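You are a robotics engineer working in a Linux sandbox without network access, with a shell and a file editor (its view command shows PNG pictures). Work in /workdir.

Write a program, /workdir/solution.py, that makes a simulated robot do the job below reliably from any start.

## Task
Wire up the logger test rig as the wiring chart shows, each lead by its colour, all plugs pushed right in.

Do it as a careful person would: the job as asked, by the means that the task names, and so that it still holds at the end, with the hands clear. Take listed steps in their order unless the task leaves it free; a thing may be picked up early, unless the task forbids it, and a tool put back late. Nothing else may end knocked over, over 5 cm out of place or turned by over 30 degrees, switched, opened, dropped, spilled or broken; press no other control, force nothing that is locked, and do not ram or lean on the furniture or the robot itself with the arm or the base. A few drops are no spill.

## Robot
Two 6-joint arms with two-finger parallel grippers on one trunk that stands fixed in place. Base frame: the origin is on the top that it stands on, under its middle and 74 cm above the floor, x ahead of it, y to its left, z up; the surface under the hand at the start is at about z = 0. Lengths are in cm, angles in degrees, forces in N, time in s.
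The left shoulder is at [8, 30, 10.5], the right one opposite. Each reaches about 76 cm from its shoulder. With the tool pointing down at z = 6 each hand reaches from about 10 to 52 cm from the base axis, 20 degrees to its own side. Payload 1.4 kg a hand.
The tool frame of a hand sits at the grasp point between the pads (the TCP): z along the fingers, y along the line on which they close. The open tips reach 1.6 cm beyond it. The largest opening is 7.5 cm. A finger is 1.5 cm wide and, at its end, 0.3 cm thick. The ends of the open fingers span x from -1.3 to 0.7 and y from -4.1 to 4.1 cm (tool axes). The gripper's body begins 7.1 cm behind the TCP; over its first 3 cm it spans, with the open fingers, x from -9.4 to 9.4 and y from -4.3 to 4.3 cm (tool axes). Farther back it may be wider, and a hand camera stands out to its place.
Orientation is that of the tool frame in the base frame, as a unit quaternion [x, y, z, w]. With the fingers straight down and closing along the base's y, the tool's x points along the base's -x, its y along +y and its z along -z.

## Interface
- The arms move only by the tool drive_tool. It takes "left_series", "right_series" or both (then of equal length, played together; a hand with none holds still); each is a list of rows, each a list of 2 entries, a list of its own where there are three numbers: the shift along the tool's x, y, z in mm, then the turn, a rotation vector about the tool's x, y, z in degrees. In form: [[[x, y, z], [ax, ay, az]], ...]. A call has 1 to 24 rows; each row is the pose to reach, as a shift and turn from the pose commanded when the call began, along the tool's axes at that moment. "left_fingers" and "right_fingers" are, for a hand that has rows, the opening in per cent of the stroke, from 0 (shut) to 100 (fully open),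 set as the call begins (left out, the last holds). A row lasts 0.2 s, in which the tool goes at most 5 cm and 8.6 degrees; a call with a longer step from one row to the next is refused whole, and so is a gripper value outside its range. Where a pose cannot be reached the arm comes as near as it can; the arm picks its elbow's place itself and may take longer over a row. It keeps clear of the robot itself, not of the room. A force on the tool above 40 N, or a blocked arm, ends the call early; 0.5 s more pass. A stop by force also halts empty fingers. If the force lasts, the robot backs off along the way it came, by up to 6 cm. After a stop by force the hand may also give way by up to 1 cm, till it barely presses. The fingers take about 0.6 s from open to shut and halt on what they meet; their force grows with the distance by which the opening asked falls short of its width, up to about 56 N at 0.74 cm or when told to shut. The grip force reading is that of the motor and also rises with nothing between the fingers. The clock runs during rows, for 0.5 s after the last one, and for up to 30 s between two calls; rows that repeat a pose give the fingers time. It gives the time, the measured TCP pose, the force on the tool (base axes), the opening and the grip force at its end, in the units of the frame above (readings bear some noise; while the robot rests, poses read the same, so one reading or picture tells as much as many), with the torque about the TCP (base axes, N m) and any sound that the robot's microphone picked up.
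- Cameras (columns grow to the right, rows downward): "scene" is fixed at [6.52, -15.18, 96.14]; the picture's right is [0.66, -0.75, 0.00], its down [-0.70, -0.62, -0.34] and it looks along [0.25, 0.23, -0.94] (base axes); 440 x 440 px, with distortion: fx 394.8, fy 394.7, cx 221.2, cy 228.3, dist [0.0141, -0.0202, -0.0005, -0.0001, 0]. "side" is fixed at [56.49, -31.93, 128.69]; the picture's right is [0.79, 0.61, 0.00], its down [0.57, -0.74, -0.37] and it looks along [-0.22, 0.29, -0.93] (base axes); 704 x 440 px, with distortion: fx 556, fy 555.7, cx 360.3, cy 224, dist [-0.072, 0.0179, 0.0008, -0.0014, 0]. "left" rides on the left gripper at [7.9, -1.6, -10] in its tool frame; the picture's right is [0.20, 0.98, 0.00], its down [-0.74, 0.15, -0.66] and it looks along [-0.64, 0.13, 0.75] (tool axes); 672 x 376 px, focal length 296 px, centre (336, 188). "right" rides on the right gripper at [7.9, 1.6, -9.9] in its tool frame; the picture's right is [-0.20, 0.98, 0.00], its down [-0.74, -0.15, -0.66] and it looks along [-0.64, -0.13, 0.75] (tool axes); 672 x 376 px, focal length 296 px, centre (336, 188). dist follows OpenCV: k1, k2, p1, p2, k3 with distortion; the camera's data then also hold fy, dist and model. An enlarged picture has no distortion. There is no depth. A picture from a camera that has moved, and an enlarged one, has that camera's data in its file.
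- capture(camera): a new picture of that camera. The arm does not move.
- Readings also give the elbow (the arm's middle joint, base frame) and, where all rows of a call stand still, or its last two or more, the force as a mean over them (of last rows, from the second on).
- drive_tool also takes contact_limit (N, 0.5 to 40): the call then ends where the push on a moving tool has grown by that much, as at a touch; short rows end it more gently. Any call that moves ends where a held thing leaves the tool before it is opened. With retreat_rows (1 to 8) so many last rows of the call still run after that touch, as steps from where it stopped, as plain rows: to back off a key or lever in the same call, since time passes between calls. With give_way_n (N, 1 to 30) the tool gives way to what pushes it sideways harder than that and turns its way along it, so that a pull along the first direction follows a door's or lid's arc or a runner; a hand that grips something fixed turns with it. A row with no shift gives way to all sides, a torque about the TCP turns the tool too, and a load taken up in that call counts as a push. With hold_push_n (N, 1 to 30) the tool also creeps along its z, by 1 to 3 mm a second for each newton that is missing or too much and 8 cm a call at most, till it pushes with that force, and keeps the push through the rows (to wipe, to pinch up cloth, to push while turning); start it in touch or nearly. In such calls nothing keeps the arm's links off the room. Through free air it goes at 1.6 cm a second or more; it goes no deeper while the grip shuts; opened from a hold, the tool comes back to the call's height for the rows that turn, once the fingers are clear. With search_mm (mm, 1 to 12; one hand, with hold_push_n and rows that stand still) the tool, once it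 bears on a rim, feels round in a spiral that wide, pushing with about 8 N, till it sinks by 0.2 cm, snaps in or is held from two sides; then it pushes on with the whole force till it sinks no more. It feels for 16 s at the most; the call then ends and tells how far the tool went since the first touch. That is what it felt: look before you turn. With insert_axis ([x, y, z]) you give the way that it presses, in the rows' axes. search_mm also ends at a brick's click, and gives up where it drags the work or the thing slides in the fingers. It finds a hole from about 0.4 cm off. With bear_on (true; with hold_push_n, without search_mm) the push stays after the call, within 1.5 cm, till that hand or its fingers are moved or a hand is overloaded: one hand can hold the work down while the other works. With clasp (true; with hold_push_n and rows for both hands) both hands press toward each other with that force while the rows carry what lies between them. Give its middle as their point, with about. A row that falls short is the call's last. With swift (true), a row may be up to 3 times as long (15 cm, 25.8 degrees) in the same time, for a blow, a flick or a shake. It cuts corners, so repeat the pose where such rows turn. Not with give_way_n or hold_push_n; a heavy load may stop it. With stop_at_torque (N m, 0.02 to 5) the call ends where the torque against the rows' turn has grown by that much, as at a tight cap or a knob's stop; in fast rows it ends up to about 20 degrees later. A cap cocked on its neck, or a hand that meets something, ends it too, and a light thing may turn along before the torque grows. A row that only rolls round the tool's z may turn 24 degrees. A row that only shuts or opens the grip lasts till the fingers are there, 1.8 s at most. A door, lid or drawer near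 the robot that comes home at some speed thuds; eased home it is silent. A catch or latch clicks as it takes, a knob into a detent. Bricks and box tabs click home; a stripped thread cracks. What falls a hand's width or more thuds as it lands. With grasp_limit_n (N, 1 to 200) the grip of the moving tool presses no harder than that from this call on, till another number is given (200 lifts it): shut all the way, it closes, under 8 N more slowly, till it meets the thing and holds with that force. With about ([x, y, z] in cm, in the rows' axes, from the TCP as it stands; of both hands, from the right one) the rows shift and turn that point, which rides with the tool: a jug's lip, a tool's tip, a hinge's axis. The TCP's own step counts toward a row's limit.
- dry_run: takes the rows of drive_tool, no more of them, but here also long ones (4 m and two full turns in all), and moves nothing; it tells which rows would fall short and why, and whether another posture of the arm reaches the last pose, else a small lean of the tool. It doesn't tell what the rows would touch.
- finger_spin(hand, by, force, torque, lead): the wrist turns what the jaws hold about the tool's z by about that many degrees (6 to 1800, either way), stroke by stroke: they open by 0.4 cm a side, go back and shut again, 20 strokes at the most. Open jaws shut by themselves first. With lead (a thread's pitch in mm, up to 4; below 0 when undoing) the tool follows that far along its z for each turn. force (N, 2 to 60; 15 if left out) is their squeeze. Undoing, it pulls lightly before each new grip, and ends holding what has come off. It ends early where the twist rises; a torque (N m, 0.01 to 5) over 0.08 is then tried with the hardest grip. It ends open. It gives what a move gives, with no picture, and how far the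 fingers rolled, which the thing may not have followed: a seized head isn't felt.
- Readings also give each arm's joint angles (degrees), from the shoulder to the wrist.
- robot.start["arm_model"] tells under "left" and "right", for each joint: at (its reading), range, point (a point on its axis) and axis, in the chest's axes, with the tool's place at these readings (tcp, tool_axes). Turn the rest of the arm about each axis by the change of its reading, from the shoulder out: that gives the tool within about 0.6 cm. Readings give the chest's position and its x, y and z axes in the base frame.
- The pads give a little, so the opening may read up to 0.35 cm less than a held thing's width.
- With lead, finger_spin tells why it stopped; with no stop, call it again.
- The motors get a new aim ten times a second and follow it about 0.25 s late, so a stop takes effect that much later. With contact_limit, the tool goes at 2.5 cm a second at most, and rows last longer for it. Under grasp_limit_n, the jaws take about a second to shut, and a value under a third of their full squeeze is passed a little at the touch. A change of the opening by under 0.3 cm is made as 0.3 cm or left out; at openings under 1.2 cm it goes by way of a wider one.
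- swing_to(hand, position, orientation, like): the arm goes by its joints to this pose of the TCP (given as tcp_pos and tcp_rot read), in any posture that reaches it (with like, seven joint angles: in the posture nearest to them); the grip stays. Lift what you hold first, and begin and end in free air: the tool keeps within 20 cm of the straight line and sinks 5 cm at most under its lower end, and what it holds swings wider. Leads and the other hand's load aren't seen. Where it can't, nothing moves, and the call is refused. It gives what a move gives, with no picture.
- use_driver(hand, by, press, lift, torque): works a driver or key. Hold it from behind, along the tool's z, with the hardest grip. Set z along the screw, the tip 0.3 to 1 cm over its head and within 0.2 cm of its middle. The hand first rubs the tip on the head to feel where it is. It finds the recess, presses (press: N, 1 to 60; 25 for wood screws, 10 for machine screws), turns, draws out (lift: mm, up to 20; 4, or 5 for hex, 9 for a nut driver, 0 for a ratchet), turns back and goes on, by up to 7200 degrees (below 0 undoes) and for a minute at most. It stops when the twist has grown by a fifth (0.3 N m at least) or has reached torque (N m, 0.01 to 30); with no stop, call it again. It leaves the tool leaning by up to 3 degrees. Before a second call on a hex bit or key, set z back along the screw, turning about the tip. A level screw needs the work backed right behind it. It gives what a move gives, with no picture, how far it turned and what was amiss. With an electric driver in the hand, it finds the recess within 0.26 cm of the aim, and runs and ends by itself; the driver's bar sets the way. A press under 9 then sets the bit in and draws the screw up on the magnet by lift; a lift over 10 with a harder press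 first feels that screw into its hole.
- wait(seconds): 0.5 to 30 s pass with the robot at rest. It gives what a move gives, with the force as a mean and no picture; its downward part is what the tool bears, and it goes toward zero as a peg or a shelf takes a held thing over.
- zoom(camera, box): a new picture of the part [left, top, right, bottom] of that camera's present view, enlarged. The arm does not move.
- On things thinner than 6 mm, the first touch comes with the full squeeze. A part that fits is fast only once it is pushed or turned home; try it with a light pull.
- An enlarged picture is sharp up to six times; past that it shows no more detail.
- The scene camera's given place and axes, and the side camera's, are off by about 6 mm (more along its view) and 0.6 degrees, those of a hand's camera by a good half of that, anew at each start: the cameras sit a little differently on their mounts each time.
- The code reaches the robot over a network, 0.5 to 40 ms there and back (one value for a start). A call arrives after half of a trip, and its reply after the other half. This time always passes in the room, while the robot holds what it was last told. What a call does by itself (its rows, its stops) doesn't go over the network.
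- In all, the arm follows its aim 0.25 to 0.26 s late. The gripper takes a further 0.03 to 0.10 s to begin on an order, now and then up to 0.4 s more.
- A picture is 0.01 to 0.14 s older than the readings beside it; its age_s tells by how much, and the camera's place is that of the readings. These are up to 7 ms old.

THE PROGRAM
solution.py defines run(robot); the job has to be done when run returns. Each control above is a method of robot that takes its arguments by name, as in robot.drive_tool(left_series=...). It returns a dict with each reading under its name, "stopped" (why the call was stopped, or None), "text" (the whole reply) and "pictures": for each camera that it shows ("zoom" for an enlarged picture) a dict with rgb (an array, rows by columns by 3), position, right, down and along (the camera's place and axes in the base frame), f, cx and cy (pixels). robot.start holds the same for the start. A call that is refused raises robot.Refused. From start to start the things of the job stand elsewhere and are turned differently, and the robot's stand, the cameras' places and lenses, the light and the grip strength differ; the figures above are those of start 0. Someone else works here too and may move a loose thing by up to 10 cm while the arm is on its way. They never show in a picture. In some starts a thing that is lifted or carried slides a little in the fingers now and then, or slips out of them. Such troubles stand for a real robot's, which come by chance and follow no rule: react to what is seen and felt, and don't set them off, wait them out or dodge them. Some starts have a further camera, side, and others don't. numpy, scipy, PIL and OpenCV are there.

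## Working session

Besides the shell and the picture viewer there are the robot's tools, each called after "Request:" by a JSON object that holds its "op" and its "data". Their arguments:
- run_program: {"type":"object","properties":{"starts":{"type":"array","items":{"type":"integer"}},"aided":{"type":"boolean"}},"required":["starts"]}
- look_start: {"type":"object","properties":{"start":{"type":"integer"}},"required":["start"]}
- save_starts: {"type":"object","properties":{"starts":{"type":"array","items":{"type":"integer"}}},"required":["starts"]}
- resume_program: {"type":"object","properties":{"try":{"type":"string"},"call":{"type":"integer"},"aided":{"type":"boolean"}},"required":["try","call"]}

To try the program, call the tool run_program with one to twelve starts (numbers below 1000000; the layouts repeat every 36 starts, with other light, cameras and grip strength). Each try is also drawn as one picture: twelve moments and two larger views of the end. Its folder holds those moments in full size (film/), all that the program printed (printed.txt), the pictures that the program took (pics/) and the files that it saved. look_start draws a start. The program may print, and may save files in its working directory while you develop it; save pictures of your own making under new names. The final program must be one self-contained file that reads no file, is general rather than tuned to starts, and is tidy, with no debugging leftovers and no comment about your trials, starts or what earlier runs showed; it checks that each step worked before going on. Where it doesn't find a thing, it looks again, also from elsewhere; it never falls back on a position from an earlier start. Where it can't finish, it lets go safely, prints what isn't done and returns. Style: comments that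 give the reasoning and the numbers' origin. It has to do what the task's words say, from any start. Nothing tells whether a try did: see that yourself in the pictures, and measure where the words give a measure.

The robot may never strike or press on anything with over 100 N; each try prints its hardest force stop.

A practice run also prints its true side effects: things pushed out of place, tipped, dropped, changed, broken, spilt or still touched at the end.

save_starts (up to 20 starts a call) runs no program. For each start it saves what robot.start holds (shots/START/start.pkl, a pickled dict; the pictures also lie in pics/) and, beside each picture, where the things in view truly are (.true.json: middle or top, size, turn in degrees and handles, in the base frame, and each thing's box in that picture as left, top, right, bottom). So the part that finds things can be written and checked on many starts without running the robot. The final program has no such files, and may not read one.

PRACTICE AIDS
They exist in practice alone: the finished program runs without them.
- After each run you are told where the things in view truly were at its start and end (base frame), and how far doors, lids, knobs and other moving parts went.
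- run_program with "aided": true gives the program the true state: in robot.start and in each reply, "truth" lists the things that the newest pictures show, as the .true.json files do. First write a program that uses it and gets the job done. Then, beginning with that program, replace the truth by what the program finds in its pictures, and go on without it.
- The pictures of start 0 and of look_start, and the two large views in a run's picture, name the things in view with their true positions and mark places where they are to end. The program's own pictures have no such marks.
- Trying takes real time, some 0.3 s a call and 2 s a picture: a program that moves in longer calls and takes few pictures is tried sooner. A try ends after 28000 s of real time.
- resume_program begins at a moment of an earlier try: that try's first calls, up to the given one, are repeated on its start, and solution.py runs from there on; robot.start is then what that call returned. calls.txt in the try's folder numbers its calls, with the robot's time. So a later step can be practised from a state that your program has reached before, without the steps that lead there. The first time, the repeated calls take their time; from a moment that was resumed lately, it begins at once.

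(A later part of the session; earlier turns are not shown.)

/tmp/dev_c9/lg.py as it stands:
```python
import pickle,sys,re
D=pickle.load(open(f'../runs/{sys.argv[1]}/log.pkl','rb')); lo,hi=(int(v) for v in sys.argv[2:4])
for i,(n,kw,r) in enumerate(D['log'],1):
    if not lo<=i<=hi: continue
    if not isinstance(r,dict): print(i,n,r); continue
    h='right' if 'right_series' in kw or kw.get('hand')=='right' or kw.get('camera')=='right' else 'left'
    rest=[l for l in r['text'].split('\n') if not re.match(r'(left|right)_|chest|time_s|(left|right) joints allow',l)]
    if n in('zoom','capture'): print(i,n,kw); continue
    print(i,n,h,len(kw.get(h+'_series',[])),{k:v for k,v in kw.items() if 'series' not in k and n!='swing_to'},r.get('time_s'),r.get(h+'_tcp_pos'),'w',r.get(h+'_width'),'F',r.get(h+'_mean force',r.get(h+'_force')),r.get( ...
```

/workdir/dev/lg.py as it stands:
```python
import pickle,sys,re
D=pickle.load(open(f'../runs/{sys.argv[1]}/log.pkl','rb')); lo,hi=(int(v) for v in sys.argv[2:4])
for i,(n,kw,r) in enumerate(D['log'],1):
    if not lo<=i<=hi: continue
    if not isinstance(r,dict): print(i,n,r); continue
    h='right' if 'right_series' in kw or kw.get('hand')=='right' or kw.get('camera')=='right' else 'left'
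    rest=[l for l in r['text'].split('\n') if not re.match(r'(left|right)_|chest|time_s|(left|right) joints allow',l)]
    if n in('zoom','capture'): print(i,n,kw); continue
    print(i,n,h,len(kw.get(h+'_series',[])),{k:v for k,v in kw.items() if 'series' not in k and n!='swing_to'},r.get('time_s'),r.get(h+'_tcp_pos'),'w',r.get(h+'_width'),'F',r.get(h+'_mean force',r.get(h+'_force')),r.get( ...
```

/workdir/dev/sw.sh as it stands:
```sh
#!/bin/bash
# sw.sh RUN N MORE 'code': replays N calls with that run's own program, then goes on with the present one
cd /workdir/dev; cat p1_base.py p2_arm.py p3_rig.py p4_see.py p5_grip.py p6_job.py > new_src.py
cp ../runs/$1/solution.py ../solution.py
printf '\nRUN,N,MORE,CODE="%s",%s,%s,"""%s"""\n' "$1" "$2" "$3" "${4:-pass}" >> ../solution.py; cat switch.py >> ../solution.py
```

```bash
cd /workdir/dev; grep -n -E " (plan|TROUBLE|find|inspect|lag|aside) " ../runs/035_start79/notes.txt | sed -e 's/  */ /g' | cut -c1-130 | sed -n 1,75p; echo; grep -E " (plan|TROUBLE|aside) " ../runs/028_start17/notes.txt | sed -e 's/  */ /g' | cut -c1-130 | tail -22; grep -E "^7[6-9][0-9] " ../runs/028_start17/notes.txt | cut -c1-120
```

```text
2:35 find orange [(1.57, [-4.3, -12.7]), (1.57, [-4.6, -8.7])]
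5:47 plan LOGGER RX left plugging [35. 1.8 0. 16. 2.6] -2 cost 0.30 1.80
18:86 inspect LOGGER RX 1.31 0.79 1.00
19:89 find orange [(1.59, [-4.3, -12.8]), (0.96, [-5.3, -6.1]), (0.95, [-2.2, -6.1])]
20:92 find orange [(1.56, [-4.2, -12.8]), (1.03, [-5.5, -5.4]), (0.9, [-2.4, -6.1])]
23:105 plan RECEIVER TX right plugging [35. 1.8 0. 0. 2.6] 0 cost 0.00 0.00
35:140 inspect RECEIVER TX 1.32 0.83 1.00
36:144 find blue [(1.54, [-14.2, 20.4]), (1.49, [-14.2, 24.3])]
39:156 plan SENSOR SDA left plugging [35. 1.8 0. 0. 2.6] 2 cost 0.00 0.00
51:191 inspect SENSOR SDA 1.32 0.82 1.00
52:194 find blue [(1.56, [-10.7, 28.5])]
53:198 find white [(1.54, [-4.1, -19.0]), (1.48, [-4.0, -23.0]), (0.87, [-3.1, -56.6]), (0.73, [-3.1, -51.4])]
56:210 plan LOGGER PPS right plugging [35. 1.8 0. 0. 2.6] -4 cost 0.00 0.00
68:248 inspect LOGGER PPS 1.32 0.86 0.99
69:252 find white [(1.5, [-4.0, -23.0]), (0.81, [-2.6, -47.5]), (0.79, [-3.1, -51.7]), (0.68, [-3.0, -40.9])]
70:256 find black [(1.47, [-4.3, -0.8]), (1.46, [-5.2, -4.9])]
73:268 plan LOGGER GND left plugging [35. 1.8 15. 16. 3.12] 0 cost 0.61 0.89
85:303 inspect LOGGER GND 1.33 0.73 0.96
86:306 find black [(1.45, [-5.3, -4.8])]
87:309 find red [(1.55, [-12.3, 16.0]), (1.38, [-13.4, 12.3])]
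90:321 plan SUPPLY PWR left plugging [35. 1.8 0. -8. 2.6] 0 cost 0.13 0.42
103:359 inspect SUPPLY PWR 1.32 0.83 1.00
104:362 find red [(1.54, [-13.5, 11.7]), (1.03, [-2.0, 30.1])]
105:365 find red [(1.55, [-13.5, 11.7]), (1.01, [-2.0, 30.0])]
108:377 plan LOGGER PWR left plugging [35. 1.8 0. 0. 2.6] 0 cost 0.00 0.00
120:415 inspect LOGGER PWR 1.32 0.84 1.00
121:418 find yellow [(1.48, [-1.4, 5.9]), (1.45, [-3.4, 11.6]), (0.99, [-8.1, 7.4])]
124:430 plan LOGGER SCL left cable [35. 4. 0. 0. 2.05] -2 cost 2.43 5.48
127:439 aside [-4.44 1.76 0.6 ] 0.00 1.58
128:442 lag 2.15 [-7.23 4.11 2.32]
129:442 TROUBLE yellow a lead has caught
130:448 find yellow [(1.44, [-3.2, 11.4]), (1.37, [-1.8, 5.8])]
133:460 plan LOGGER SCL left plugging [42. 2.1 0. -8. 2.6] 0 cost 3.48 5.81
137:474 lag 0.72 [-5.41 9.93 2.32]
148:497 TROUBLE yellow a lead has caught on the pin
149:503 find yellow [(1.25, [-1.9, 6.0]), (1.07, [-1.7, -0.9])]
150:506 find yellow [(1.54, [-1.8, 6.0]), (1.07, [-1.7, -0.9]), (0.75, [-1.8, -3.0])]
151:509 find yellow [(1.54, [-1.8, 6.0]), (1.07, [-1.7, -0.9]), (0.95, [-7.1, 1.5]), (0.75, [-1.8, -3.0])]
153:521 TROUBLE yellow the plug was not where it had been seen
154:524 find black [(1.37, [-1.4, -7.1])]
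157:536 plan SUPPLY GND left cable [ 35. 7.5 0. -12. 1.4] 2 cost 2.71 7.24
160:552 TROUBLE black the fingers did not close on the plug alone
161:557 find black [(1.3, [-1.4, -7.5])]
164:569 plan SUPPLY GND left cable [ 35. 7.5 -45. 12. 3.46] 0 cost 3.80 6.70
167:581 TROUBLE black the fingers did not close on the plug alone
168:586 find black [(1.28, [-3.8, -12.4])]
171:598 plan SUPPLY GND left plugging [35. 2.1 0. 16. 2.05] 2 cost 2.64 4.61
175:611 lag 0.74 [ -6.31 -11.65 4.16]
176:612 lag 0.75 [ -6.85 -12.25 5.91]
177:613 lag 0.74 [ -7.39 -12.85 7.66]
178:614 lag 0.74 [ -7.93 -13.45 9.41]
181:616 lag 0.89 [ -7.27 -13.68 8.63]
182:617 lag 0.94 [ -7.16 -11.25 8.64]
183:618 lag 0.93 [-7.05 -8.82 8.65]
184:619 lag 0.85 [-6.93 -6.39 8.66]
185:620 lag 0.85 [-6.82 -3.96 8.67]
186:621 lag 0.82 [-6.71 -1.53 8.69]
187:622 lag 0.75 [-6.6 0.9 8.7]
188:625 lag 0.71 [-6.26 8.19 8.73]
189:628 lag 0.70 [-5.92 15.48 8.77]
190:630 lag 0.76 [-5.69 20.34 8.79]
191:631 lag 1.06 [-5.58 22.77 8.8 ]
192:632 lag 1.12 [-5.47 25.2 8.81]
193:633 lag 0.91 [-5.47 25.2 7.36]
194:634 lag 0.83 [-5.47 25.2 5.91]
203:653 inspect SUPPLY GND 1.31 0.76 0.97
204:656 find yellow [(1.06, [-1.3, 6.8]), (0.83, [-4.9, 8.4])]
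205:659 find yellow [(1.31, [-0.8, 7.7]), (0.83, [-4.9, 8.4])]
206:662 find yellow [(1.31, [-0.8, 7.7]), (1.14, [-9.1, 3.5]), (1.03, [-4.9, 1.8]), (1.01, [-8.7, 10.2])]
209:674 plan SENSOR SCL left cable [ 20. 6.2 0. -12. 1.4] -6 cost 4.93 2.08
211:678 TROUBLE yellow the plug has moved
212:684 find green [(1.36, [-13.3, -19.0]), (1.34, [-13.0, -20.4]), (0.98, [-17.4, -18.8]), (0.93, [-17.3, -20.7])]
215:696 plan LOGGER TX left plugging [ 35. 1.8 0. -16. 2.05] -2 cost 2.09 2.92
219:711 lag 1.23 [-15.26 -17.1 2.42]
220:712 lag 0.86 [-16.34 -17.04 4.17]

225 plan RECEIVER PPS right plugging [35. 1.8 0. 0. 2.6] 0 cost 0.00 0.00
281 plan LOGGER PPS right plugging [35. 1.8 0. 8. 2.6] 0 cost 0.13 0.59
330 plan RECEIVER TX right plugging [35. 1.8 0. 0. 2.6] 0 cost 0.00 0.00
393 plan SUPPLY GND right cable [35. 5. 0. 12. 2.05] 0 cost 1.80 2.77
401 aside [-14.88 6.78 0.6 ] 0.00 0.70
426 plan LOGGER PWR left plugging [ 35. 1.8 0. -16. 2.05] 0 cost 0.45 0.95
480 plan SUPPLY PWR left plugging [35. 1.8 0. 0. 2.6] 2 cost 0.00 0.00
534 plan LOGGER GND right plugging [35. 1.8 0. 0. 2.6] -2 cost 0.00 0.00
596 plan SENSOR SCL left plugging [35. 1.8 0. 0. 2.6] 0 cost 0.00 0.00
649 plan SUPPLY GND left plugging [35. 1.8 0. 0. 2.6] 16 cost 0.00 0.00
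705 plan LOGGER SCL left plugging [42. 2.1 0. -8. 2.6] 0 cost 2.50 2.54
747 TROUBLE yellow a lead has caught on the pin
765 plan LOGGER SCL left cable [ 35. 4. 22. -24. 2.15] -14 cost 2.38 1.50
775 TROUBLE yellow the fingers did not close on the plug alone
792 plan LOGGER SCL left body [0. 1.2 0. 0. 2.6] -16 cost 2.96 1.40
802 aside [-14.78 7.91 0.6 ] 0.00 1.52
807 TROUBLE yellow a lead has caught
825 plan LOGGER SCL left plugging [35. 2.1 0. 16. 2.05] -12 cost 2.63 2.86
840 TROUBLE yellow a lead has caught
858 plan LOGGER SCL left plugging [42. 1.8 0. 16. 2.05] -10 cost 2.84 3.09
915 plan SENSOR SDA left plugging [ 35. 1.8 0. -16. 2.6] 0 cost 0.30 0.96
974 plan LOGGER SDA left plugging [35. 1.8 0. -8. 2.6] 0 cost 0.10 0.00
765 study yellow [-7.2  12.28  2.55] 2.43 0.40 0.86 1.00
765 way 0.02 [0. 0. 0.] [-0.64  0.24  1.  ]
765 plan LOGGER SCL left cable [ 35.     4.    22.   -24.     2.15] -14 cost 2.38 1.50
769 perch 0.84 0.80 [-0.07 -0.07 -0.03 -0.18  0.28 -0.72]
775 closed 1.81 the force on the too [-0.02  0.03  0.15] 0
775 TROUBLE yellow the fingers did not close on the plug alone
780 find yellow [(1.42, [-4.9, 12.3]), (1.08, [-2.1, 16.9]), (0.8, [-5.3, 16.9])]
792 study yellow [-7.28 12.41  2.57] 1.11 0.40 0.83 1.00
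792 way 0.14 [0. 0. 0.] [ 0.01 -0.45  1.  ]
792 plan LOGGER SCL left body [0.  1.2 0.  0.  2.6] -16 cost 2.96 1.40
796 perch 0.94 1.00 [-0.04 -0.05  0.03 -0.11 -0.1  -0.81]
```

```bash
cd /workdir/dev; python3 lg.py 028_start17 773 781 | cut -c1-160; ./sw.sh 028_start17 777 400 'job.failures["yellow"]=2'; python3 -c "import ast;ast.parse(open('/workdir/solution.py').read())"
```

```text
773 drive_tool left 2 {} 837.8 [29.1, 10.24, 2.57] w 2.2 F [-4.6, 0.0, 7.8]   
774 drive_tool left 3 {} 839.0 [29.08, 10.24, 2.53] w 2.21 F [-9.2, 5.1, 16.4]   
775 drive_tool left 3 {'left_fingers': 0.0, 'grasp_limit_n': 12} 839.8 [29.07, 10.25, 2.52] w 1.81 F [-9.04, 5.11, 15.81]  stopped in row 1 (left hand): the for
776 drive_tool left 3 {'left_fingers': 30.66666666666667, 'grasp_limit_n': 200} 841.1 [29.17, 10.03, 2.63] w 2.31 F [-0.12, 0.05, 0.42]   ['stops so far: 1, the
777 drive_tool left 6 {} 842.9 [25.79, 10.69, 6.24] w 2.31 F [1.2, 0.3, -1.4]   ['stops so far: 1, the hardest at 40 N']
778 drive_tool left 12 {'left_fingers': 100.0, 'grasp_limit_n': 200} 845.9 [29.69, 11.86, 15.02] w 7.5 F [-2.8, 1.7, -1.3]   ['stops so far: 1, the hardest at 4
779 capture {'camera': 'left'}
780 zoom {'camera': 'left', 'box': [152, 0, 502, 195]}
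781 drive_tool left 2 {'left_fingers': 100.0, 'grasp_limit_n': 200} 847.5 [29.57, 9.93, 15.03] w 7.5 F [-1.5, 0.7, -1.0]   ['stops so far: 1, the hardest at 40 
```

Request:
{"op": "resume_program", "data": {"try": "028_start17", "call": 777, "aided": true}}

```text
start 17: the program ran to its end; ended at 1174 s after 296 calls; force stops 1, the hardest at 40 N; side effects: none; picture: runs/039_start17/film.png
truly, at the start (base frame, cm): red patch lead middle [19.0, 18.0, 0.3]; red patch plug middle [28.7, 22.8, 0.6], turned -71.0 degrees; red patch plug middle [29.0, 19.3, 0.6], turned -73.0 degrees; black patch lead middle [20.9, 1.3, 0.3]; black patch plug middle [29.9, 6.8, 0.6], turned -65.0 degrees; black patch plug middle [30.6, 4.1, 0.6], turned -63.0 degrees; blue patch lead middle [34.8, 34.9, 0.3]; blue patch plug middle [45.1, 36.9, 0.6], turned -90.0 degrees; blue patch plug middle [45.1, 32.9, 0.6], turned -90.0 degrees; yellow patch lead middle [23.9, 13.4, 0.4]; yellow patch plug middle [34.1, 15.4, 0.6], turned -90.0 degrees; yellow patch plug middle [34.1, 11.4, 0.6], turned -90.0 degrees; green patch lead middle [23.9, -28.6, 0.3]; green patch plug middle [32.4, -22.4, 0.6], turned -65.0 degrees; green patch plug middle [34.1, -26.1, 0.6], turned -65.0 degrees; orange patch lead middle [23.8, -3.4, 0.3]
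truly, at the end (base frame, cm): red patch lead middle [30.2, 16.4, 2.2]; red patch plug middle [38.5, 26.8, 4.6], turned -88.0 degrees; red patch plug middle [39.0, 8.4, 4.6], turned -88.0 degrees; black patch lead middle [34.9, 9.5, 3.9]; black patch plug middle [38.5, 23.4, 4.6], turned -88.0 degrees; black patch plug middle [39.1, 5.0, 4.6], turned -89.0 degrees; blue patch lead middle [30.8, 9.4, 3.0]; blue patch plug middle [39.2, 1.6, 4.6], turned -88.0 degrees; blue patch plug middle [38.7, 17.6, 4.6], turned -88.0 degrees; yellow patch lead middle [30.1, 6.8, 2.2]; yellow patch plug middle [38.8, 14.2, 4.6], turned -88.0 degrees; yellow patch plug middle [39.3, -1.8, 4.6], turned -88.0 degrees; green patch lead middle [30.3, -14.4, 2.9]; green patch plug middle [39.4, -5.2, 4.6], turned -88.0 degrees; green patch plug middle [39.9, -21.2, 4.6], turned -88.0 degrees; orange patch lead middle [35.0, -7.7, 4.1]
All 14 plugs are right in.
```

```bash
cd /workdir/dev; awk '/SWITCH/{f=1} f' ../runs/039_start17/notes.txt | sed -e 's/  */ /g' | cut -c1-140 | head -60
```

```text
777 SWITCH
785 untangle SENSOR SCL -13 1
786 pull 5 -1.32 pop 1.22
837 grip 0.78 [-0.06 0.12 0.09 -0.43 -1.07 -0.13]
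841 tap SENSOR SCL [0.21 0.04 0.12] 0
842 in 0.84 [0.09 0.17]
843 push (9, 11, 14, 14, 10, 8) [1.38 0.09 0.19] snap 
844 push (11, 14, 14, 10, 8) [1.38 0.1 0.23] 
845 push (6, 3, 1, 0) [ 1.17 -0. 0.09] 
850 inspect SENSOR SCL 1.34 0.79 1.00
853 find yellow [(1.39, [-11.3, 1.7]), (0.78, [-10.2, 17.4]), (0.76, [-13.9, 19.0])]
856 find yellow [(1.28, [-11.3, 1.7]), (0.97, [-16.2, 19.2]), (0.91, [-2.5, 17.4]), (0.75, [-14.1, 18.3])]
869 study yellow [-12.42 2.38 0.64] -29.47 0.02 0.91 1.00
869 way False 0.00 [0. 0. 0.] [-0.52 0.3 1. ]
869 plan LOGGER SCL right plugging [35. 1.8 0. 0. 2.6] -6 cost 0.00 0.00
873 perch 0.98 0.94 [-0.03 0.06 -0.02 0.1 0.57 0.38]
876 closed 1.06 [ 0.06 0.03 -0.01] 0
876 way False 0.00 [0. 0. 0.] [-0.52 0.3 1. ]
882 grip 0.83 [-0.01 0.01 0.08 1.65 -0.53 1.15]
882 room 0.32 0
893 grip 0.90 [-0.06 -0.02 -0.01 -0.45 0.59 -0.84]
897 tap LOGGER SCL [ 0.31 -0.03 0.11] [ 0.06 0.06 0.09 -0.28 0.03 0. ]
898 in 0.88 [-0.1 0.16]
899 push (9, 11, 14, 14, 10, 8) [ 1.05 -0.1 0.18] 
900 push (9, 13, 16, 16, 12, 8) [ 1.46 -0.09 0.19] snap 
901 push (11, 14, 14, 10, 8) [ 1.44 -0.09 0.17] 
902 push (6, 3, 1, 0) [ 1.26 -0.01 0.08] 
907 inspect LOGGER SCL 1.34 0.76 1.00
911 find blue [(1.58, [6.8, 34.4]), (1.52, [7.0, 38.4])]
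923 study blue [ 5.5 34.46 0.62] -2.13 0.02 0.92 1.00
923 way True 0.00 [0. 0. 0.] [-0.59 0.02 1. ]
923 plan SENSOR SDA left plugging [35. 1.8 0. -8. 2.05] 0 cost 0.25 1.31
927 perch 0.99 0.84 [-0.05 0.01 -0.05 0.24 0.54 -0. ]
930 closed 1.20 [0.05 0.05 0.03] 0
930 way True 0.00 [0. 0. 0.] [-0.59 0.02 1. ]
936 grip 0.90 [ 0.05 0.12 0.03 9.56 -0.89 0.03]
936 room 0.35 0
950 grip 0.90 [-0.02 0. 0. 0.38 0.11 0.09]
952 tap SENSOR SDA [0.39 0.04 0.09] 0
953 in 0.91 [0.09 0.14]
954 push (9, 11, 14, 14, 10, 8) [1.47 0.11 0.16] snap 
955 push (11, 14, 14, 10, 8) [1.47 0.09 0.16] 
956 push (6, 3, 1, 0) [1.28 0.05 0.06] 
961 inspect SENSOR SDA 1.34 0.86 1.00
964 find blue [(1.56, [3.2, 37.4])]
967 find blue [(1.53, [3.2, 37.4])]
979 study blue [ 2.14 36.81 0.53] 29.24 0.02 0.67 1.00
979 way True 0.00 [0. 0. 0.] [-0.52 -0.29 1. ]
979 plan LOGGER SDA left plugging [35. 2.1 0. -8. 2.6] 0 cost 0.20 0.23
983 perch 0.96 0.70 [-0.08 -0.15 0.03 -2.15 -0.37 -0.48]
986 closed 1.20 [ 0.11 -0.27 -0.05] 0
986 way True 0.00 [0. 0. 0.] [-0.52 -0.29 1. ]
992 grip 0.92 [-0.11 0.04 -0.04 7.38 4.06 -0.76]
992 room 0.55 0
1010 grip 0.87 [-0.09 -0. 0.04 0.35 0.02 0.28]
1013 tap LOGGER SDA [0.32 0.03 0.07] 0
1014 in 0.88 [0.13 0.1 ]
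1015 push (9, 11, 14, 14, 10, 8) [1.05 0.15 0.12] 
1016 push (9, 13, 16, 16, 12, 8) [1.48 0.15 0.09] snap 
1017 push (11, 14, 14, 10, 8) [1.52 0.2 0.12] 
```

View /workdir/runs/039_start17/film.png

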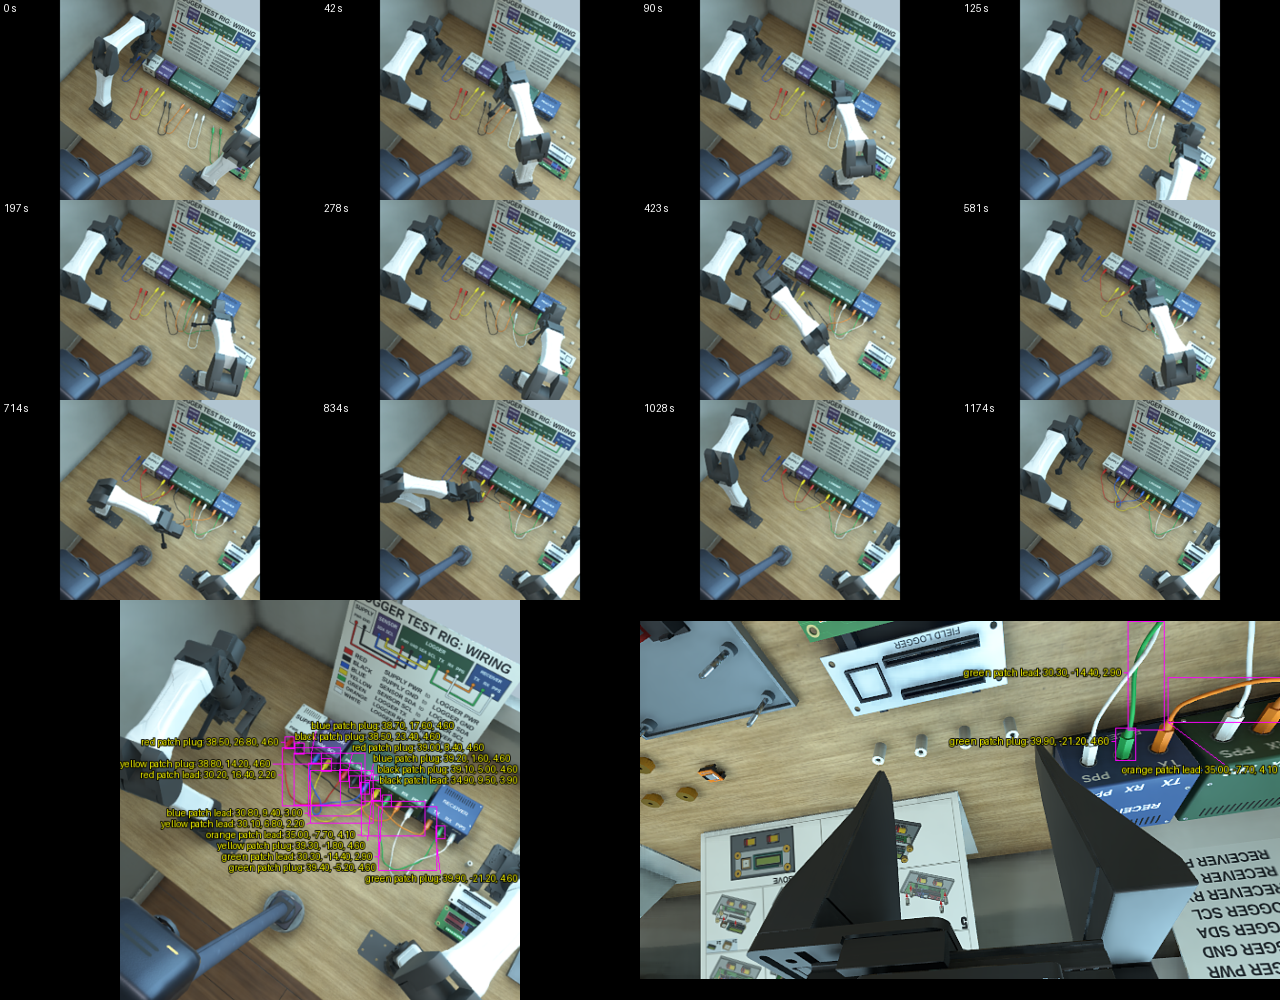

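```bash
cd /workdir/dev; for r in 029_start53 029_start43 034_start104 034_start82 034_start94 035_start113; do echo "== $r"; grep -E " (plan|TROUBLE|aside) " ../runs/$r/notes.txt | sed -e 's/  */ /g; s/\[.*\]//' | cut -c1-90 | awk '/TROUBLE/{print prev; print; next}{prev=$0}' | head -12; done; cat p5_grip.py
```

```text
== 029_start53
713 plan LOGGER SCL left plugging  -2 cost 1.45 1.68
737 TROUBLE yellow a lead has caught
756 plan LOGGER SCL left plugging  -2 cost 0.95 1.87
775 TROUBLE yellow a lead has caught
822 plan LOGGER SCL left plugging  0 cost 1.95 2.08
842 TROUBLE yellow a lead has caught
867 aside  0.00 2.15
871 TROUBLE yellow a lead has caught
889 plan LOGGER SCL left plugging  0 cost 2.80 3.47
909 TROUBLE yellow a lead has caught
936 aside  0.00 2.41
940 TROUBLE yellow a lead has caught
== 029_start43
588 plan LOGGER TX right plugging  0 cost 0.00 0.00
644 TROUBLE white the plug was not where it had been seen
588 plan LOGGER TX right plugging  0 cost 0.00 0.00
662 TROUBLE white the plug was not where it had been seen
588 plan LOGGER TX right plugging  0 cost 0.00 0.00
683 TROUBLE white the plug was not where it had been seen
588 plan LOGGER TX right plugging  0 cost 0.00 0.00
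704 TROUBLE white the plug was not where it had been seen
588 plan LOGGER TX right plugging  0 cost 0.00 0.00
722 TROUBLE white the plug was not where it had been seen
588 plan LOGGER TX right plugging  0 cost 0.00 0.00
740 TROUBLE white the plug was not where it had been seen
== 034_start104
659 plan SUPPLY GND left plugging  -2 cost 2.45 1.23
676 TROUBLE black the plug is not seen clearly in the fingers
694 plan SUPPLY GND right cable  18 cost 3.94 2.62
707 TROUBLE black the fingers did not close on the plug alone
725 plan SUPPLY GND left cable  4 cost 4.39 6.10
729 TROUBLE black the plug has moved
787 plan SUPPLY GND left plugging  0 cost 2.22 2.41
794 TROUBLE black the fingers did not close on the plug alone
787 plan SUPPLY GND left plugging  0 cost 2.22 2.41
811 TROUBLE black the plug was not where it had been seen
== 034_start82
652 plan LOGGER PWR left plugging  0 cost 1.10 1.45
659 TROUBLE red something holds the hand off
676 plan LOGGER PWR left plugging  -2 cost 1.21 2.46
704 TROUBLE red a lead has caught
752 plan LOGGER PWR left plugging  0 cost 1.80 2.35
761 TROUBLE red something holds the hand off
== 034_start94
401 plan SENSOR SCL left plugging  0 cost 2.47 2.71
418 TROUBLE yellow a lead has caught
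773 aside  0.00 2.74
779 TROUBLE yellow a lead has caught
828 plan LOGGER SCL left plugging  -6 cost 1.93 3.15
839 TROUBLE yellow the fingers did not close on the plug alone
864 aside  0.00 2.04
869 TROUBLE yellow a lead has caught
== 035_start113
396 plan SUPPLY PWR left plugging  2 cost 0.68 1.38
411 TROUBLE red the plug is not seen clearly in the fingers
429 plan SUPPLY PWR left plugging  2 cost 1.49 2.26
443 TROUBLE red the plug is not seen clearly in the fingers


# ---------------------------------------------------------------------------------------------
# Ways to hold a plug
# ---------------------------------------------------------------------------------------------

OPENING = 2.6       # leaves 0.6 beside the plug, and as much beside a neighbour that lies 3 cm off
HELD_WIDTHS = 0.93, 1.3     # the fingers read 1.06 across the flats of a plug's body, 1.22 across its corners
PERCH = 1.5         # this far above a grip, the fingertips are just over the plug's top


def grip_pose(plug, tilt=35, back=1.75, turn=0, roll=0):
    """The tool's pose with the fingertips' low corner `back` behind the front of the plug's body.

    At a tilt of 35 degrees the fingers' front edges stand nearly upright, so they stay clear of the
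    rig when the plug is home. The corner goes 0.5 below the plug's axis, 0.1 above the bench.
    """
    pitch = -np.degrees(np.arcsin(plug[2, 0]))
    frame = pose(apply(plug, [-back, 0, 0]),
                 rot([0, 0, heading(plug)]) @ rot([0, pitch, 0]) @ rot([0, 0, turn]) @ rot([roll, 0, 0]))
    corner = apply(frame, [0, 0, BODY_FLAT * abs(np.sin(np.radians(roll))) - 0.5])
    axes = frame[:3, :3] @ tool_axes(0, tilt)
    return pose(corner - axes @ [FINGER_REAR, 0, FINGER[0, 0]], axes)


def on_cable(plug, bend, back):
    """The pose of a straight plug and cable that agree with a bent one at `back` behind the body's front.

    The cable leaves the cone in an arc of `bend` degrees per cm.
    """
    free = max(back - BODY_LENGTH - CONE_LENGTH, 0)
    half = pose(rotation=rot([0, 0, bend * free / 2]))
    chord = free * np.sinc(bend * free / 360)
    flat = lying(middle_of(plug), heading(plug))
    return flat @ pose([free - back, 0, 0]) @ half @ pose([-chord, 0, 0]) @ half @ pose([back, 0, 0])


def above_bench(tool):
    """The same pose, raised if need be till the fingertips' low corner is 0.1 above the bench."""
    corners = apply(tool, [[x, y, FINGER[0, 0]] for x in (FINGER[0, 1], FINGER_REAR) for y in (-BODY_FLAT, BODY_FLAT)])
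    return shifted(tool, [0, 0, max(0.1 - corners[:, 2].min(), 0)])


def pinched(held, opening):
    """A plug's pose in the tool's frame once the pads have centred it, lined it up and rolled it."""
    along = held[:3, 0] * [1, 0, 1] / np.hypot(held[0, 0], held[2, 0])
    axes = np.c_[along, [0, 1, 0], np.cross(along, [0, 1, 0])] @ rot([30 * (opening < 1.14), 0, 0])
    return pose(middle_of(held) * [1, 0, 1], axes) @ pose([BODY_LENGTH / 2, 0, 0])


def tool_for(held, plug, roll=0):
    """The tool's pose that lays a held plug along a pose's x axis; the hand is rolled by `roll`."""
    across = held[1, :3]
    return plug @ pose(rotation=rot([roll - np.degrees(np.arctan2(across[2], across[1])), 0, 0])) @ inv(held)


@functools.cache
def hand_points(opening):
    """Points on the fingers, on the gripper's body and on the camera, in the tool's frame."""
    depth, front, thickness = FINGER[::-1].T
    points = [[x, side * (opening / 2 + y), z] for z in np.linspace(depth[0], depth[-1], 20)
              for x in np.linspace(np.interp(z, depth, front), FINGER_REAR, 7)
              for y in (0, np.interp(z, depth, thickness)) for side in (1, -1)]
    points += itertools.product(np.linspace(-9.4, FINGER_REAR, 7), (-4.3, 0, 4.3), (-7.1, -10))
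    points += itertools.product((6.5, 9.4), (-3.5, 3.5), (-9, -11))
    return np.array(points)


def rig_distance(points):
    outside = np.maximum(RIG_BOX[0] - points, points - RIG_BOX[1])
    outside[:, 2] = points[:, 2] - RIG_BOX[1, 2]
    return outside.max(axis=1)


def clearance(tools, opening, filled=()):
    """Least distance of the hand, in any of these poses, to the rig, the plugs in it and the bench.

    The fingertips are meant to come down to the bench, and do not count there.
    """
    local = hand_points(opening)
    points = np.vstack([apply(tool, local) for tool in tools])
    least = min(rig_distance(points).min(), points[np.tile(local[:, 2] < -1, len(tools)), 2].min() - 0.5)
    for socket in filled:
        offsets = points - mouth(socket)
        offsets[:, 0] -= np.clip(offsets[:, 0], -BODY_LENGTH - CONE_LENGTH + BODY_FLAT, 0)
        least = min(least, np.linalg.norm(offsets, axis=1).min() - BODY_FLAT)
    return least


def keeps_off_rig(tools, points):
    """Whether points that ride with the tool stay clear of the rig's base plate, or at least come no nearer."""
    gaps = [rig_distance(apply(tool, points)).min() for tool in tools]
    return min(gaps) > min(0.8, gaps[0] - 0.1)


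def socket_roll(arm, held, socket):
    """The least roll of the hand about the pin with which the arm reaches a socket; else None."""
    rolls = (roll for roll in (0, -12, 12, -24, 24)
             if all(arm.reaches(tool_for(held, in_socket(socket, depth), roll)) for depth in (2.5, -2)))
    return next(rolls, None)


def serves(arm, socket):
    """Whether an arm reaches a socket with a plug in the usual grip."""
    return socket_roll(arm, inv(grip_pose(pose())), socket) is not None


class Grip(collections.namedtuple('Grip', 'kind cost tilt back turn roll opening')):
    def on(self, plug, bend=0):
        if self.kind == 'cable':
            plug = on_cable(plug, bend, self.back)
        return above_bench(grip_pose(plug, self.tilt, self.back, self.turn, self.roll))


def grips(kind, cost, tilts, backs, turns, rolls, openings):
    """All mixes of these values; each comes with its drawback, in cm of pushing a cable aside.

    A turned hand has to open wider. Between close neighbours it opens less, and has to aim better.
    """
    turns, rolls = ({side * angle: drawback for angle, drawback in angles.items() for side in (1, -1)}
                    for angles in (turns, rolls))
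    mixes = itertools.product(*(choices.items() for choices in (tilts, backs, turns, rolls, openings)))
    return [Grip(kind, cost + sum(drawbacks), tilt, back, turn, roll, opening + 2 * abs(np.sin(np.radians(turn))))
            for (tilt, back, turn, roll, opening), drawbacks in (zip(*mix) for mix in mixes)]


# With the first kind a plug can go straight into its socket. The others only serve to move it to a
# better place: by its body from other sides, or by its cable where it lies under other things.
# A hand that is rolled far opens only a little for a cable, or its lower finger would dig into the bench.
GRIPS = (grips('plugging', 0, {35: 0, 42: 0.1}, {1.8: 0, 2.1: 0.1}, {0: 0, 15: 0.25},
               {0: 0, 8: 0.1, 16: 0.3}, {OPENING: 0, 2.05: 0.15})
         + grips('body', 1.5, {20: 0, 35: 0, 0: 0.1}, {1.2: 0, 2.2: 0}, {0: 0, 20: 0.1, 180: 0.4},
                 {0: 0, 14: 0.1, 28: 0.3}, {OPENING: 0, 2.05: 0.15})
         + grips('cable', 1.6, {20: 0, 35: 0, 0: 0.1}, {4: 0, 5: 0.1, 6.2: 0.2, 7.5: 0.4}, {0: 0, 22: 0.1, 45: 0.3},
                 {0: 0, 12: 0.1}, {2.05: 0, 1.4: 0.15})
         + grips('cable', 2.05, {20: 0, 35: 0}, {4: 0, 5: 0.1, 6.2: 0.2, 7.5: 0.4}, {0: 0}, {24: 0}, {1.4: 0}))


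class Clutter:
    """The leads round a loose plug, and how much they are in the hand's way.

    They are stiff, and cling to the fingers, so one that is brushed may be dragged down onto the plug.
    """

    def __init__(self, views, plug, colour, filled):
        points, colours = cable_points(views, plug)
        # The plug's own cable is traced as the arc that keeps closest to low points of its colour.
        low = (colours == colour) & (points[:, 2] < plug[2, 3] + 1)
        arcs = {bend: np.array([apply(on_cable(plug, bend, back), [-back, 0, 0])[:2] for back in np.arange(2, 9, 0.25)])
                for bend in range(-20, 21, 2)}
        tree = KDTree(points[low, :2])
        self.bend = min(arcs, key=lambda bend: np.minimum(tree.query(arcs[bend])[0], 0.7).mean() + 0.002 * abs(bend))
        own = low & (KDTree(arcs[self.bend]).query(points[:, :2])[0] < 0.9)
        x, y, _ = apply(inv(plug), points).T
        self.covered = np.sum((x < -BODY_LENGTH) & (np.abs(y) < 1) & (points[:, 2] > 0.5) & (colours != colour)) > 3
        # Close to the rig the views tell nothing, but there the leads run straight out of their plugs.
        stubs = [mouth(socket) - [back, 0, 0] for socket in filled for back in np.arange(3.4, 5, 0.1)]
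        self.points = np.vstack([points[~own], *stubs, np.full((4, 3), 99.0)])
        # Nothing gives way low down, nor just behind a plug in its socket.
        self.weights = np.maximum(np.interp(self.points[:, 2], [0.5, 2, 4], [4, 2, 1]),
                                  np.interp(self.points[:, 0], [-6.5, -4], [1, 3]))
        self.tree, self.filled = KDTree(self.points), filled

    def depths(self, tool, opening):
        """How deep each point reaches into the fingers and the gap between them: from any side, and from theirs."""
        x, y, z = apply(inv(tool), self.points).T
        depth, front, thickness = FINGER[::-1].T
        sideways = opening / 2 + np.interp(z, depth, thickness) - np.abs(y)
        inside = np.min([sideways, x - np.interp(z, depth, front), FINGER_REAR - x, depth[-1] - z], axis=0)
        return inside + CABLE_RADIUS, np.sign(y) * (sideways + CABLE_RADIUS)

    def intrusion(self, tool, opening):
        """How much the leads are in the fingers' way. Three stray points do not count."""
        return max(np.partition(self.depths(tool, opening)[0] * self.weights, -4)[-4], 0)

    def part(self, tools, opening):
        """Follows the fingers through some poses as they push the leads aside.

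        A hand that left toward a lead that leans on it would take that lead along.
        """
        for tool in tools:
            inside, sideways = self.depths(tool, opening)
            self.points = self.points + np.outer(sideways * (inside > 0), tool[:3, 1])

    def nearness(self, points):
        """By how much the nearest lead comes within 1.2 cm of some points."""
        return max(1.2 - self.tree.query(points, [4])[0].min(), 0)

    def way_out(self, arm, tool, opening, leading, drags=((0, 0),)):
        """The poses of the way up from a pose that brushes least; None if there is none.

        `leading` are the points, in the tool's frame, that must not catch a lead. The way may begin with
        a drag along the bench (back, aside). It rises 7.5 cm, which takes the fingertips over all leads.
        """
        ahead = np.cross(tool[:3, 1], [0, 0, 1])
        across, options = np.cross([0, 0, 1], ahead), []
        for (back, aside), lean, drift in itertools.product(drags, (0.6, 0, 1.1), (0, 0.45, -0.45)):
            drag, rise = aside * across - back * ahead, drift * across - lean * ahead + [0, 0, 1]
            way = [shifted(tool, drag + rise * up) for up in np.linspace(0, 7.5, 11)]
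            cost = (0.5 * max(self.intrusion(T, opening) for T in [shifted(tool, drag / 2), *way[:8:2]])
                    + 2 * self.nearness(np.vstack([apply(T, leading) for T in way[1:]]))
                    + 0.05 * (back + 2 * abs(aside) + abs(lean - 0.6) + abs(drift)))
            if self.covered and opening:        # the lead across the plug's cable is lifted too, and is taut at 11 cm
                cost += 0.4 * max(np.hypot(way[-1][0, 3] + BODY_LENGTH + CONE_LENGTH, way[-1][2, 3] - SOCKET_Z) - 11, 0)
            options.append((cost, way))
        for cost, way in sorted(options, key=lambda option: option[0]):
            if (clearance(way, opening, self.filled) > 0.1 and keeps_off_rig([tool, *way], leading)
                    and arm.reaches(way[0]) and arm.reaches(way[-1])):
                note('way', self.covered, float(cost), way[0][:3, 3] - tool[:3, 3], (way[-1][:3, 3] - way[0][:3, 3]) / 7.5)
                return way
        return None


# ---------------------------------------------------------------------------------------------
# Which plug next
# ---------------------------------------------------------------------------------------------

# How a lead runs back from a socket, as (x, share of the way toward its other end): in an arch, or
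# in a tight loop if its plugs have changed sides. Both were traced in pictures.
ARCH = np.array([(0, 0), (-5.5, 0.01), (-8, 0.09), (-11, 0.26), (-14, 0.4), (-15.3, 0.5)])
LOOP = np.array([(0, 0), (-5, 0.02), (-6.5, 0.16), (-8, 0.38), (-9, 0.56), (-11, 0.62), (-12.5, 0.5)])

Site = collections.namedtuple('Site', 'colour x y yaw')         # a loose plug
Leg = collections.namedtuple('Leg', 'socket end looped')        # half a lead; its other end is at y = end


@functools.lru_cache(100000)
def hindrance(site, leg):
    """How much a leg is in the way of the fingers, which take up 3.3 cm to either side at its height.

    At the rig's foot it counts thrice, since it cannot be pushed aside there.
    """
    shape, y = LOOP if leg.looped else ARCH, SOCKETS[leg.socket]
    corners = shape[:, 0] + 1j * (y + shape[:, 1] * (leg.end - y))
    line = np.interp(np.linspace(0, len(shape) - 1, 40), np.arange(len(shape)), corners)
    fingers = site.x + 1j * site.y - np.exp(1j * np.radians(site.yaw)) * np.array([0, 1.5, 3, 4.5])
    return max(3.3 - np.abs(fingers[:, None] - line).min(), 0) ** 2 * np.interp(site.x, [-5, -2], [0.5, 1.5])


def outcomes(sites, legs):
    """Each plug that could go in next, as (trouble to expect, its site, its socket, the sites and legs after it)."""
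    filled = {leg.socket for leg in legs}
    for site in sites:
        partners = [other for other in sites if other.colour == site.colour and other != site]
        for socket in set(CHART[site.colour]) - filled:
            y, other_y = SOCKETS[socket], SOCKETS[OTHER_END[socket]]
            cost, left = sum(hindrance(site, leg) for leg in legs), sites - {site, *partners}
            cost += cost ** 2 / 8       # one plug that is shut in is worse than several that are hard to get
            if partners:
                # The other plug stays and turns outward till the two are 17 cm apart; then it is dragged.
                # If they end under 7 cm apart, it comes along toward the rig instead.
                # It should not be pushed or passed over, nor be left on the wrong side of this one, and few
                # leads should hang half wired at a time.
                _, x, end, _ = partners[0]
                side = np.sign(end - site.y)
                spread = side * (end - y)
                cost += (0.3 * max(spread - 17, 0) + max(2.5 - spread, 0) + 2 * (side * (other_y - y) < 0)
                         + 0.4 * sum(OTHER_END[other] not in filled for other in filled))
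                end, yaw = y + side * np.clip(spread, -17, 17), side * np.clip(4 * (spread - 4) - 3 * (site.x + 4), 0, 70)
                x = min(x - site.x * np.interp(spread, [3, 8], [0.7, 0.08]), max(x, -1.4))
                yield cost, site, socket, (left | {Site(site.colour, x, end, yaw)}, legs | {Leg(socket, end, False)})
            else:
                looped = (site.y - other_y) * (y - other_y) < 0
                others = {leg for leg in legs if leg.socket != OTHER_END[socket]}
                wired = {Leg(socket, other_y, looped), Leg(OTHER_END[socket], y, looped)}
                yield cost, site, socket, (left, frozenset(others | wired))


def next_move(sites, legs):
    """For each lead the best plug and socket to go on with: [(site, socket)], the best lead first.

    Leads that are in cover loose plugs, so the order matters. A beam search plays the rest through.
    """
    def outlook(item):
        (sites, legs), cost = item
        return cost + sum(hindrance(site, leg) for site in sites for leg in legs)

    totals = []
    for cost, site, socket, state in outcomes(frozenset(sites), frozenset(legs)):
        beam = {state: cost}
        for _ in range(len(sites) - 1):
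            grown = {}
            for state, paid in beam.items():
                for cost, _, _, after in outcomes(*state):
                    grown[after] = min(paid + cost, grown.get(after, np.inf))
            beam = dict(sorted(grown.items(), key=outlook)[:12])
        totals.append((min(beam.values()), site, socket))
    return [(site, socket) for _, site, socket in sorted(totals)]
```

```bash
cd /workdir/dev; cat > fn.py <<'E'
import pickle,sys
for a in sys.argv[1:]:
    r,t=a.split(':'); t=int(t); D=pickle.load(open(f'../runs/{r}/log.pkl','rb'))['log']
    for i in range(t,t+12):
        n,k,q=D[i]
        f=k.get('left_fingers',k.get('right_fingers'))
        if f and abs(f-30.667)<.01: print(r,i+2); break
E
python3 fn.py 029_start53:775 034_start104:707 034_start82:704 034_start94:839 035_start113:443 035_start79:581; ./sw.sh 029_start53 $(python3 fn.py 029_start53:775 | cut -d' ' -f2) 600 'job.failures["yellow"]=2'
```

```text
029_start53 778
034_start104 709
034_start82 708
034_start94 841
035_start113 446
035_start79 583
```

Request:
{"op": "resume_program", "data": {"try": "029_start53", "call": 778, "aided": true}}

```text
start 53: the program ran to its end; ended at 1158 s after 308 calls; force stops 0; side effects: none; picture: runs/040_start53/film.png
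truly, at the start (base frame, cm): red patch lead middle [19.0, 18.0, 0.3]; red patch plug middle [28.7, 22.8, 0.6], turned -71.0 degrees; red patch plug middle [29.0, 19.3, 0.6], turned -73.0 degrees; black patch lead middle [20.9, 1.3, 0.3]; black patch plug middle [29.9, 6.8, 0.6], turned -65.0 degrees; black patch plug middle [30.6, 4.1, 0.6], turned -63.0 degrees; blue patch lead middle [34.8, 34.9, 0.3]; blue patch plug middle [45.1, 36.9, 0.6], turned -90.0 degrees; blue patch plug middle [45.1, 32.9, 0.6], turned -90.0 degrees; yellow patch lead middle [23.9, 13.4, 0.4]; yellow patch plug middle [34.1, 15.4, 0.6], turned -90.0 degrees; yellow patch plug middle [34.1, 11.4, 0.6], turned -90.0 degrees; green patch lead middle [23.9, -28.6, 0.3]; green patch plug middle [32.4, -22.4, 0.6], turned -65.0 degrees; green patch plug middle [34.1, -26.1, 0.6], turned -65.0 degrees; orange patch lead middle [23.8, -3.4, 0.3]
truly, at the end (base frame, cm): red patch lead middle [31.4, 14.3, 2.9]; red patch plug middle [38.4, 26.8, 4.6], turned -88.0 degrees; red patch plug middle [38.9, 8.4, 4.6], turned -89.0 degrees; black patch lead middle [35.1, 10.5, 4.1]; black patch plug middle [39.0, 5.0, 4.6], turned -87.0 degrees; black patch plug middle [38.5, 23.4, 4.6], turned -88.0 degrees; blue patch lead middle [30.3, 9.7, 3.7]; blue patch plug middle [39.2, 1.6, 4.6], turned -88.0 degrees; blue patch plug middle [38.7, 17.6, 4.6], turned -88.0 degrees; yellow patch lead middle [29.8, 5.8, 2.5]; yellow patch plug middle [38.8, 14.2, 4.6], turned -88.0 degrees; yellow patch plug middle [39.2, -1.8, 4.6], turned -89.0 degrees; green patch lead middle [30.3, -14.5, 2.9]; green patch plug middle [39.3, -5.2, 4.6], turned -88.0 degrees; green patch plug middle [39.8, -21.2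, 4.6], turned -88.0 degrees; orange patch lead middle [35.2, -7.2, 4.1]
All 14 plugs are right in.
```

```bash
cd /workdir/dev; cat > af.sh <<'E'
#!/bin/bash
# af.sh RUN_startS [lines]: the main notes after the switch
awk '/SWITCH/{f=1} f' ../runs/$1/notes.txt | grep -E " (plan|TROUBLE|aside|untangle|pull|knotted|lag|MISS|round|high)" | sed -e 's/  */ /g' | cut -c1-110 | head -${2:-30}
E
chmod +x af.sh; ./af.sh 040_start53; ./sw.sh 034_start104 709 700 'job.failures["black"]=2'
```

```text
783 untangle SENSOR SCL -13 1
784 pull 5 -1.48 pop 1.06
867 plan LOGGER SCL left plugging [35. 1.8 0. 0. 2.6] -2 cost 0.00 0.00
922 plan SENSOR SDA left plugging [ 35. 1.8 0. -16. 2.6] 0 cost 0.30 0.83
978 plan LOGGER SDA left plugging [35. 1.8 0. -8. 2.6] 0 cost 0.10 0.00
1085 round 14
```

Request:
{"op": "resume_program", "data": {"try": "034_start104", "call": 709, "aided": true}}

```text
start 104: the program ran to its end; ended at 1055 s after 290 calls; force stops 0; side effects: none; picture: runs/041_start104/film.png
truly, at the start (base frame, cm): red patch lead middle [19.0, 34.8, 0.3]; red patch plug middle [29.4, 34.8, 0.6], turned -101.0 degrees; red patch plug middle [28.7, 30.9, 0.6], turned -101.0 degrees; black patch lead middle [21.1, 11.9, 0.3]; black patch plug middle [30.3, 17.0, 0.6], turned -72.0 degrees; black patch plug middle [31.5, 13.2, 0.6], turned -74.0 degrees; blue patch lead middle [32.0, 45.6, 0.3]; blue patch plug middle [41.8, 49.5, 0.6], turned -79.0 degrees; blue patch plug middle [42.5, 45.5, 0.6], turned -79.0 degrees; yellow patch lead middle [21.1, 23.7, 0.3]; yellow patch plug middle [31.3, 26.0, 0.6], turned -88.0 degrees; yellow patch plug middle [31.5, 22.0, 0.6], turned -88.0 degrees; green patch lead middle [23.8, -18.1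, 0.3]; green patch plug middle [32.6, -12.4, 0.6], turned -68.0 degrees; green patch plug middle [34.1, -16.1, 0.6], turned -68.0 degrees; orange patch lead middle [22.7, 7.1, 0.3]
truly, at the end (base frame, cm): red patch lead middle [28.8, 28.5, 2.6]; red patch plug middle [37.6, 37.5, 4.6], turned -90.0 degrees; red patch plug middle [37.6, 19.2, 4.6], turned -90.0 degrees; black patch lead middle [33.8, 20.5, 4.2]; black patch plug middle [37.6, 15.7, 4.6], turned -90.0 degrees; black patch plug middle [37.6, 34.1, 4.6], turned 92.0 degrees; blue patch lead middle [29.1, 20.6, 4.0]; blue patch plug middle [37.6, 12.4, 4.6], turned -90.0 degrees; blue patch plug middle [37.6, 28.3, 4.6], turned -90.0 degrees; yellow patch lead middle [29.9, 18.0, 5.3]; yellow patch plug middle [37.6, 24.9, 4.6], turned -90.0 degrees; yellow patch plug middle [37.6, 9.0, 4.6], turned -90.0 degrees; green patch lead middle [28.3, -3.4, 3.5]; green patch plug middle [37.7, 5.5, 4.6], turned -90.0 degrees; green patch plug middle [37.7, -10.5, 4.6], turned -90.0 degrees; orange patch lead middle [33.2, 3.7, 4.4]
All 14 plugs are right in.
```

```bash
cd /workdir/dev; ./af.sh 041_start104; ./sw.sh 035_start79 583 1200 'job.failures["black"]=2'
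```

```text
716 untangle LOGGER GND -13 1
717 pull 5 -1.50 pop 1.08
729 lag 1.12 [-8.82 6.8 32.09]
730 lag 1.72 [-9.09 6.8 34.45]
731 lag 2.79 [-9.36 6.8 36.82]
732 lag 4.15 [-9.64 6.8 39.18]
732 knotted
769 plan SUPPLY GND left plugging [35. 1.8 0. 0. 2.05] 12 cost 1.43 1.56
825 plan SENSOR SDA left plugging [ 35. 1.8 0. -16. 2.6] 0 cost 0.30 0.53
888 plan LOGGER SDA left plugging [35. 1.8 0. 0. 2.6] 0 cost 0.00 0.00
998 round 14
```

Request:
{"op": "resume_program", "data": {"try": "035_start79", "call": 583, "aided": true}}

```text
start 79: the program ran to its end; ended at 1750 s after 1168 calls; force stops 1, the hardest at 40 N; side effects: none; picture: runs/042_start79/film.png
truly, at the start (base frame, cm): red patch lead middle [22.3, 29.3, 0.3]; red patch plug middle [32.6, 28.2, 0.6], turned -104.0 degrees; red patch plug middle [31.6, 24.5, 0.6], turned -107.0 degrees; black patch lead middle [30.2, 11.2, 0.3]; black patch plug middle [40.8, 11.4, 0.6], turned -99.0 degrees; black patch plug middle [40.0, 7.4, 0.6], turned -104.0 degrees; blue patch lead middle [20.2, 34.3, 0.4]; blue patch plug middle [30.5, 36.2, 0.6], turned -89.0 degrees; blue patch plug middle [30.6, 32.3, 0.6], turned -94.0 degrees; yellow patch lead middle [29.4, 15.2, 0.3]; yellow patch plug middle [38.7, 19.6, 0.6], turned -77.0 degrees; yellow patch plug middle [40.1, 15.8, 0.6], turned -81.0 degrees; green patch lead middle [21.7, -8.6, 0.3]; green patch plug middle [32.1, -7.1, 0.6], turned -93.0 degrees; green patch plug middle [31.9, -11.1, 0.6], turned -93.0 degrees; orange patch lead middle [30.5, 0.4, 0.3]
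truly, at the end (base frame, cm): red patch lead middle [40.5, 31.3, 4.0]; red patch plug middle [44.7, 40.7, 4.6], turned -89.0 degrees; red patch plug middle [45.0, 22.2, 4.6], turned -88.0 degrees; black patch lead middle [38.3, 27.6, 7.5]; black patch plug middle [45.0, 18.9, 4.6], turned -89.0 degrees; black patch plug middle [44.8, 37.3, 4.6], turned 91.0 degrees; blue patch lead middle [38.9, 23.7, 5.8]; blue patch plug middle [45.1, 15.5, 4.6], turned -89.0 degrees; blue patch plug middle [44.9, 31.5, 4.6], turned -89.0 degrees; yellow patch lead middle [37.1, 20.8, 2.6]; yellow patch plug middle [45.1, 12.1, 4.6], turned 91.0 degrees; yellow patch plug middle [44.9, 28.1, 4.6], turned 91.0 degrees; green patch lead middle [36.0, 0.0, 2.9]; green patch plug middle [45.2, 8.7, 4.6], turned -89.0 degrees; green patch plug middle [45.4, -7.3, 4.6], turned -89.0 degrees; orange patch lead middle [35.5, 0.2, 2.4]
All 14 plugs are right in.
```

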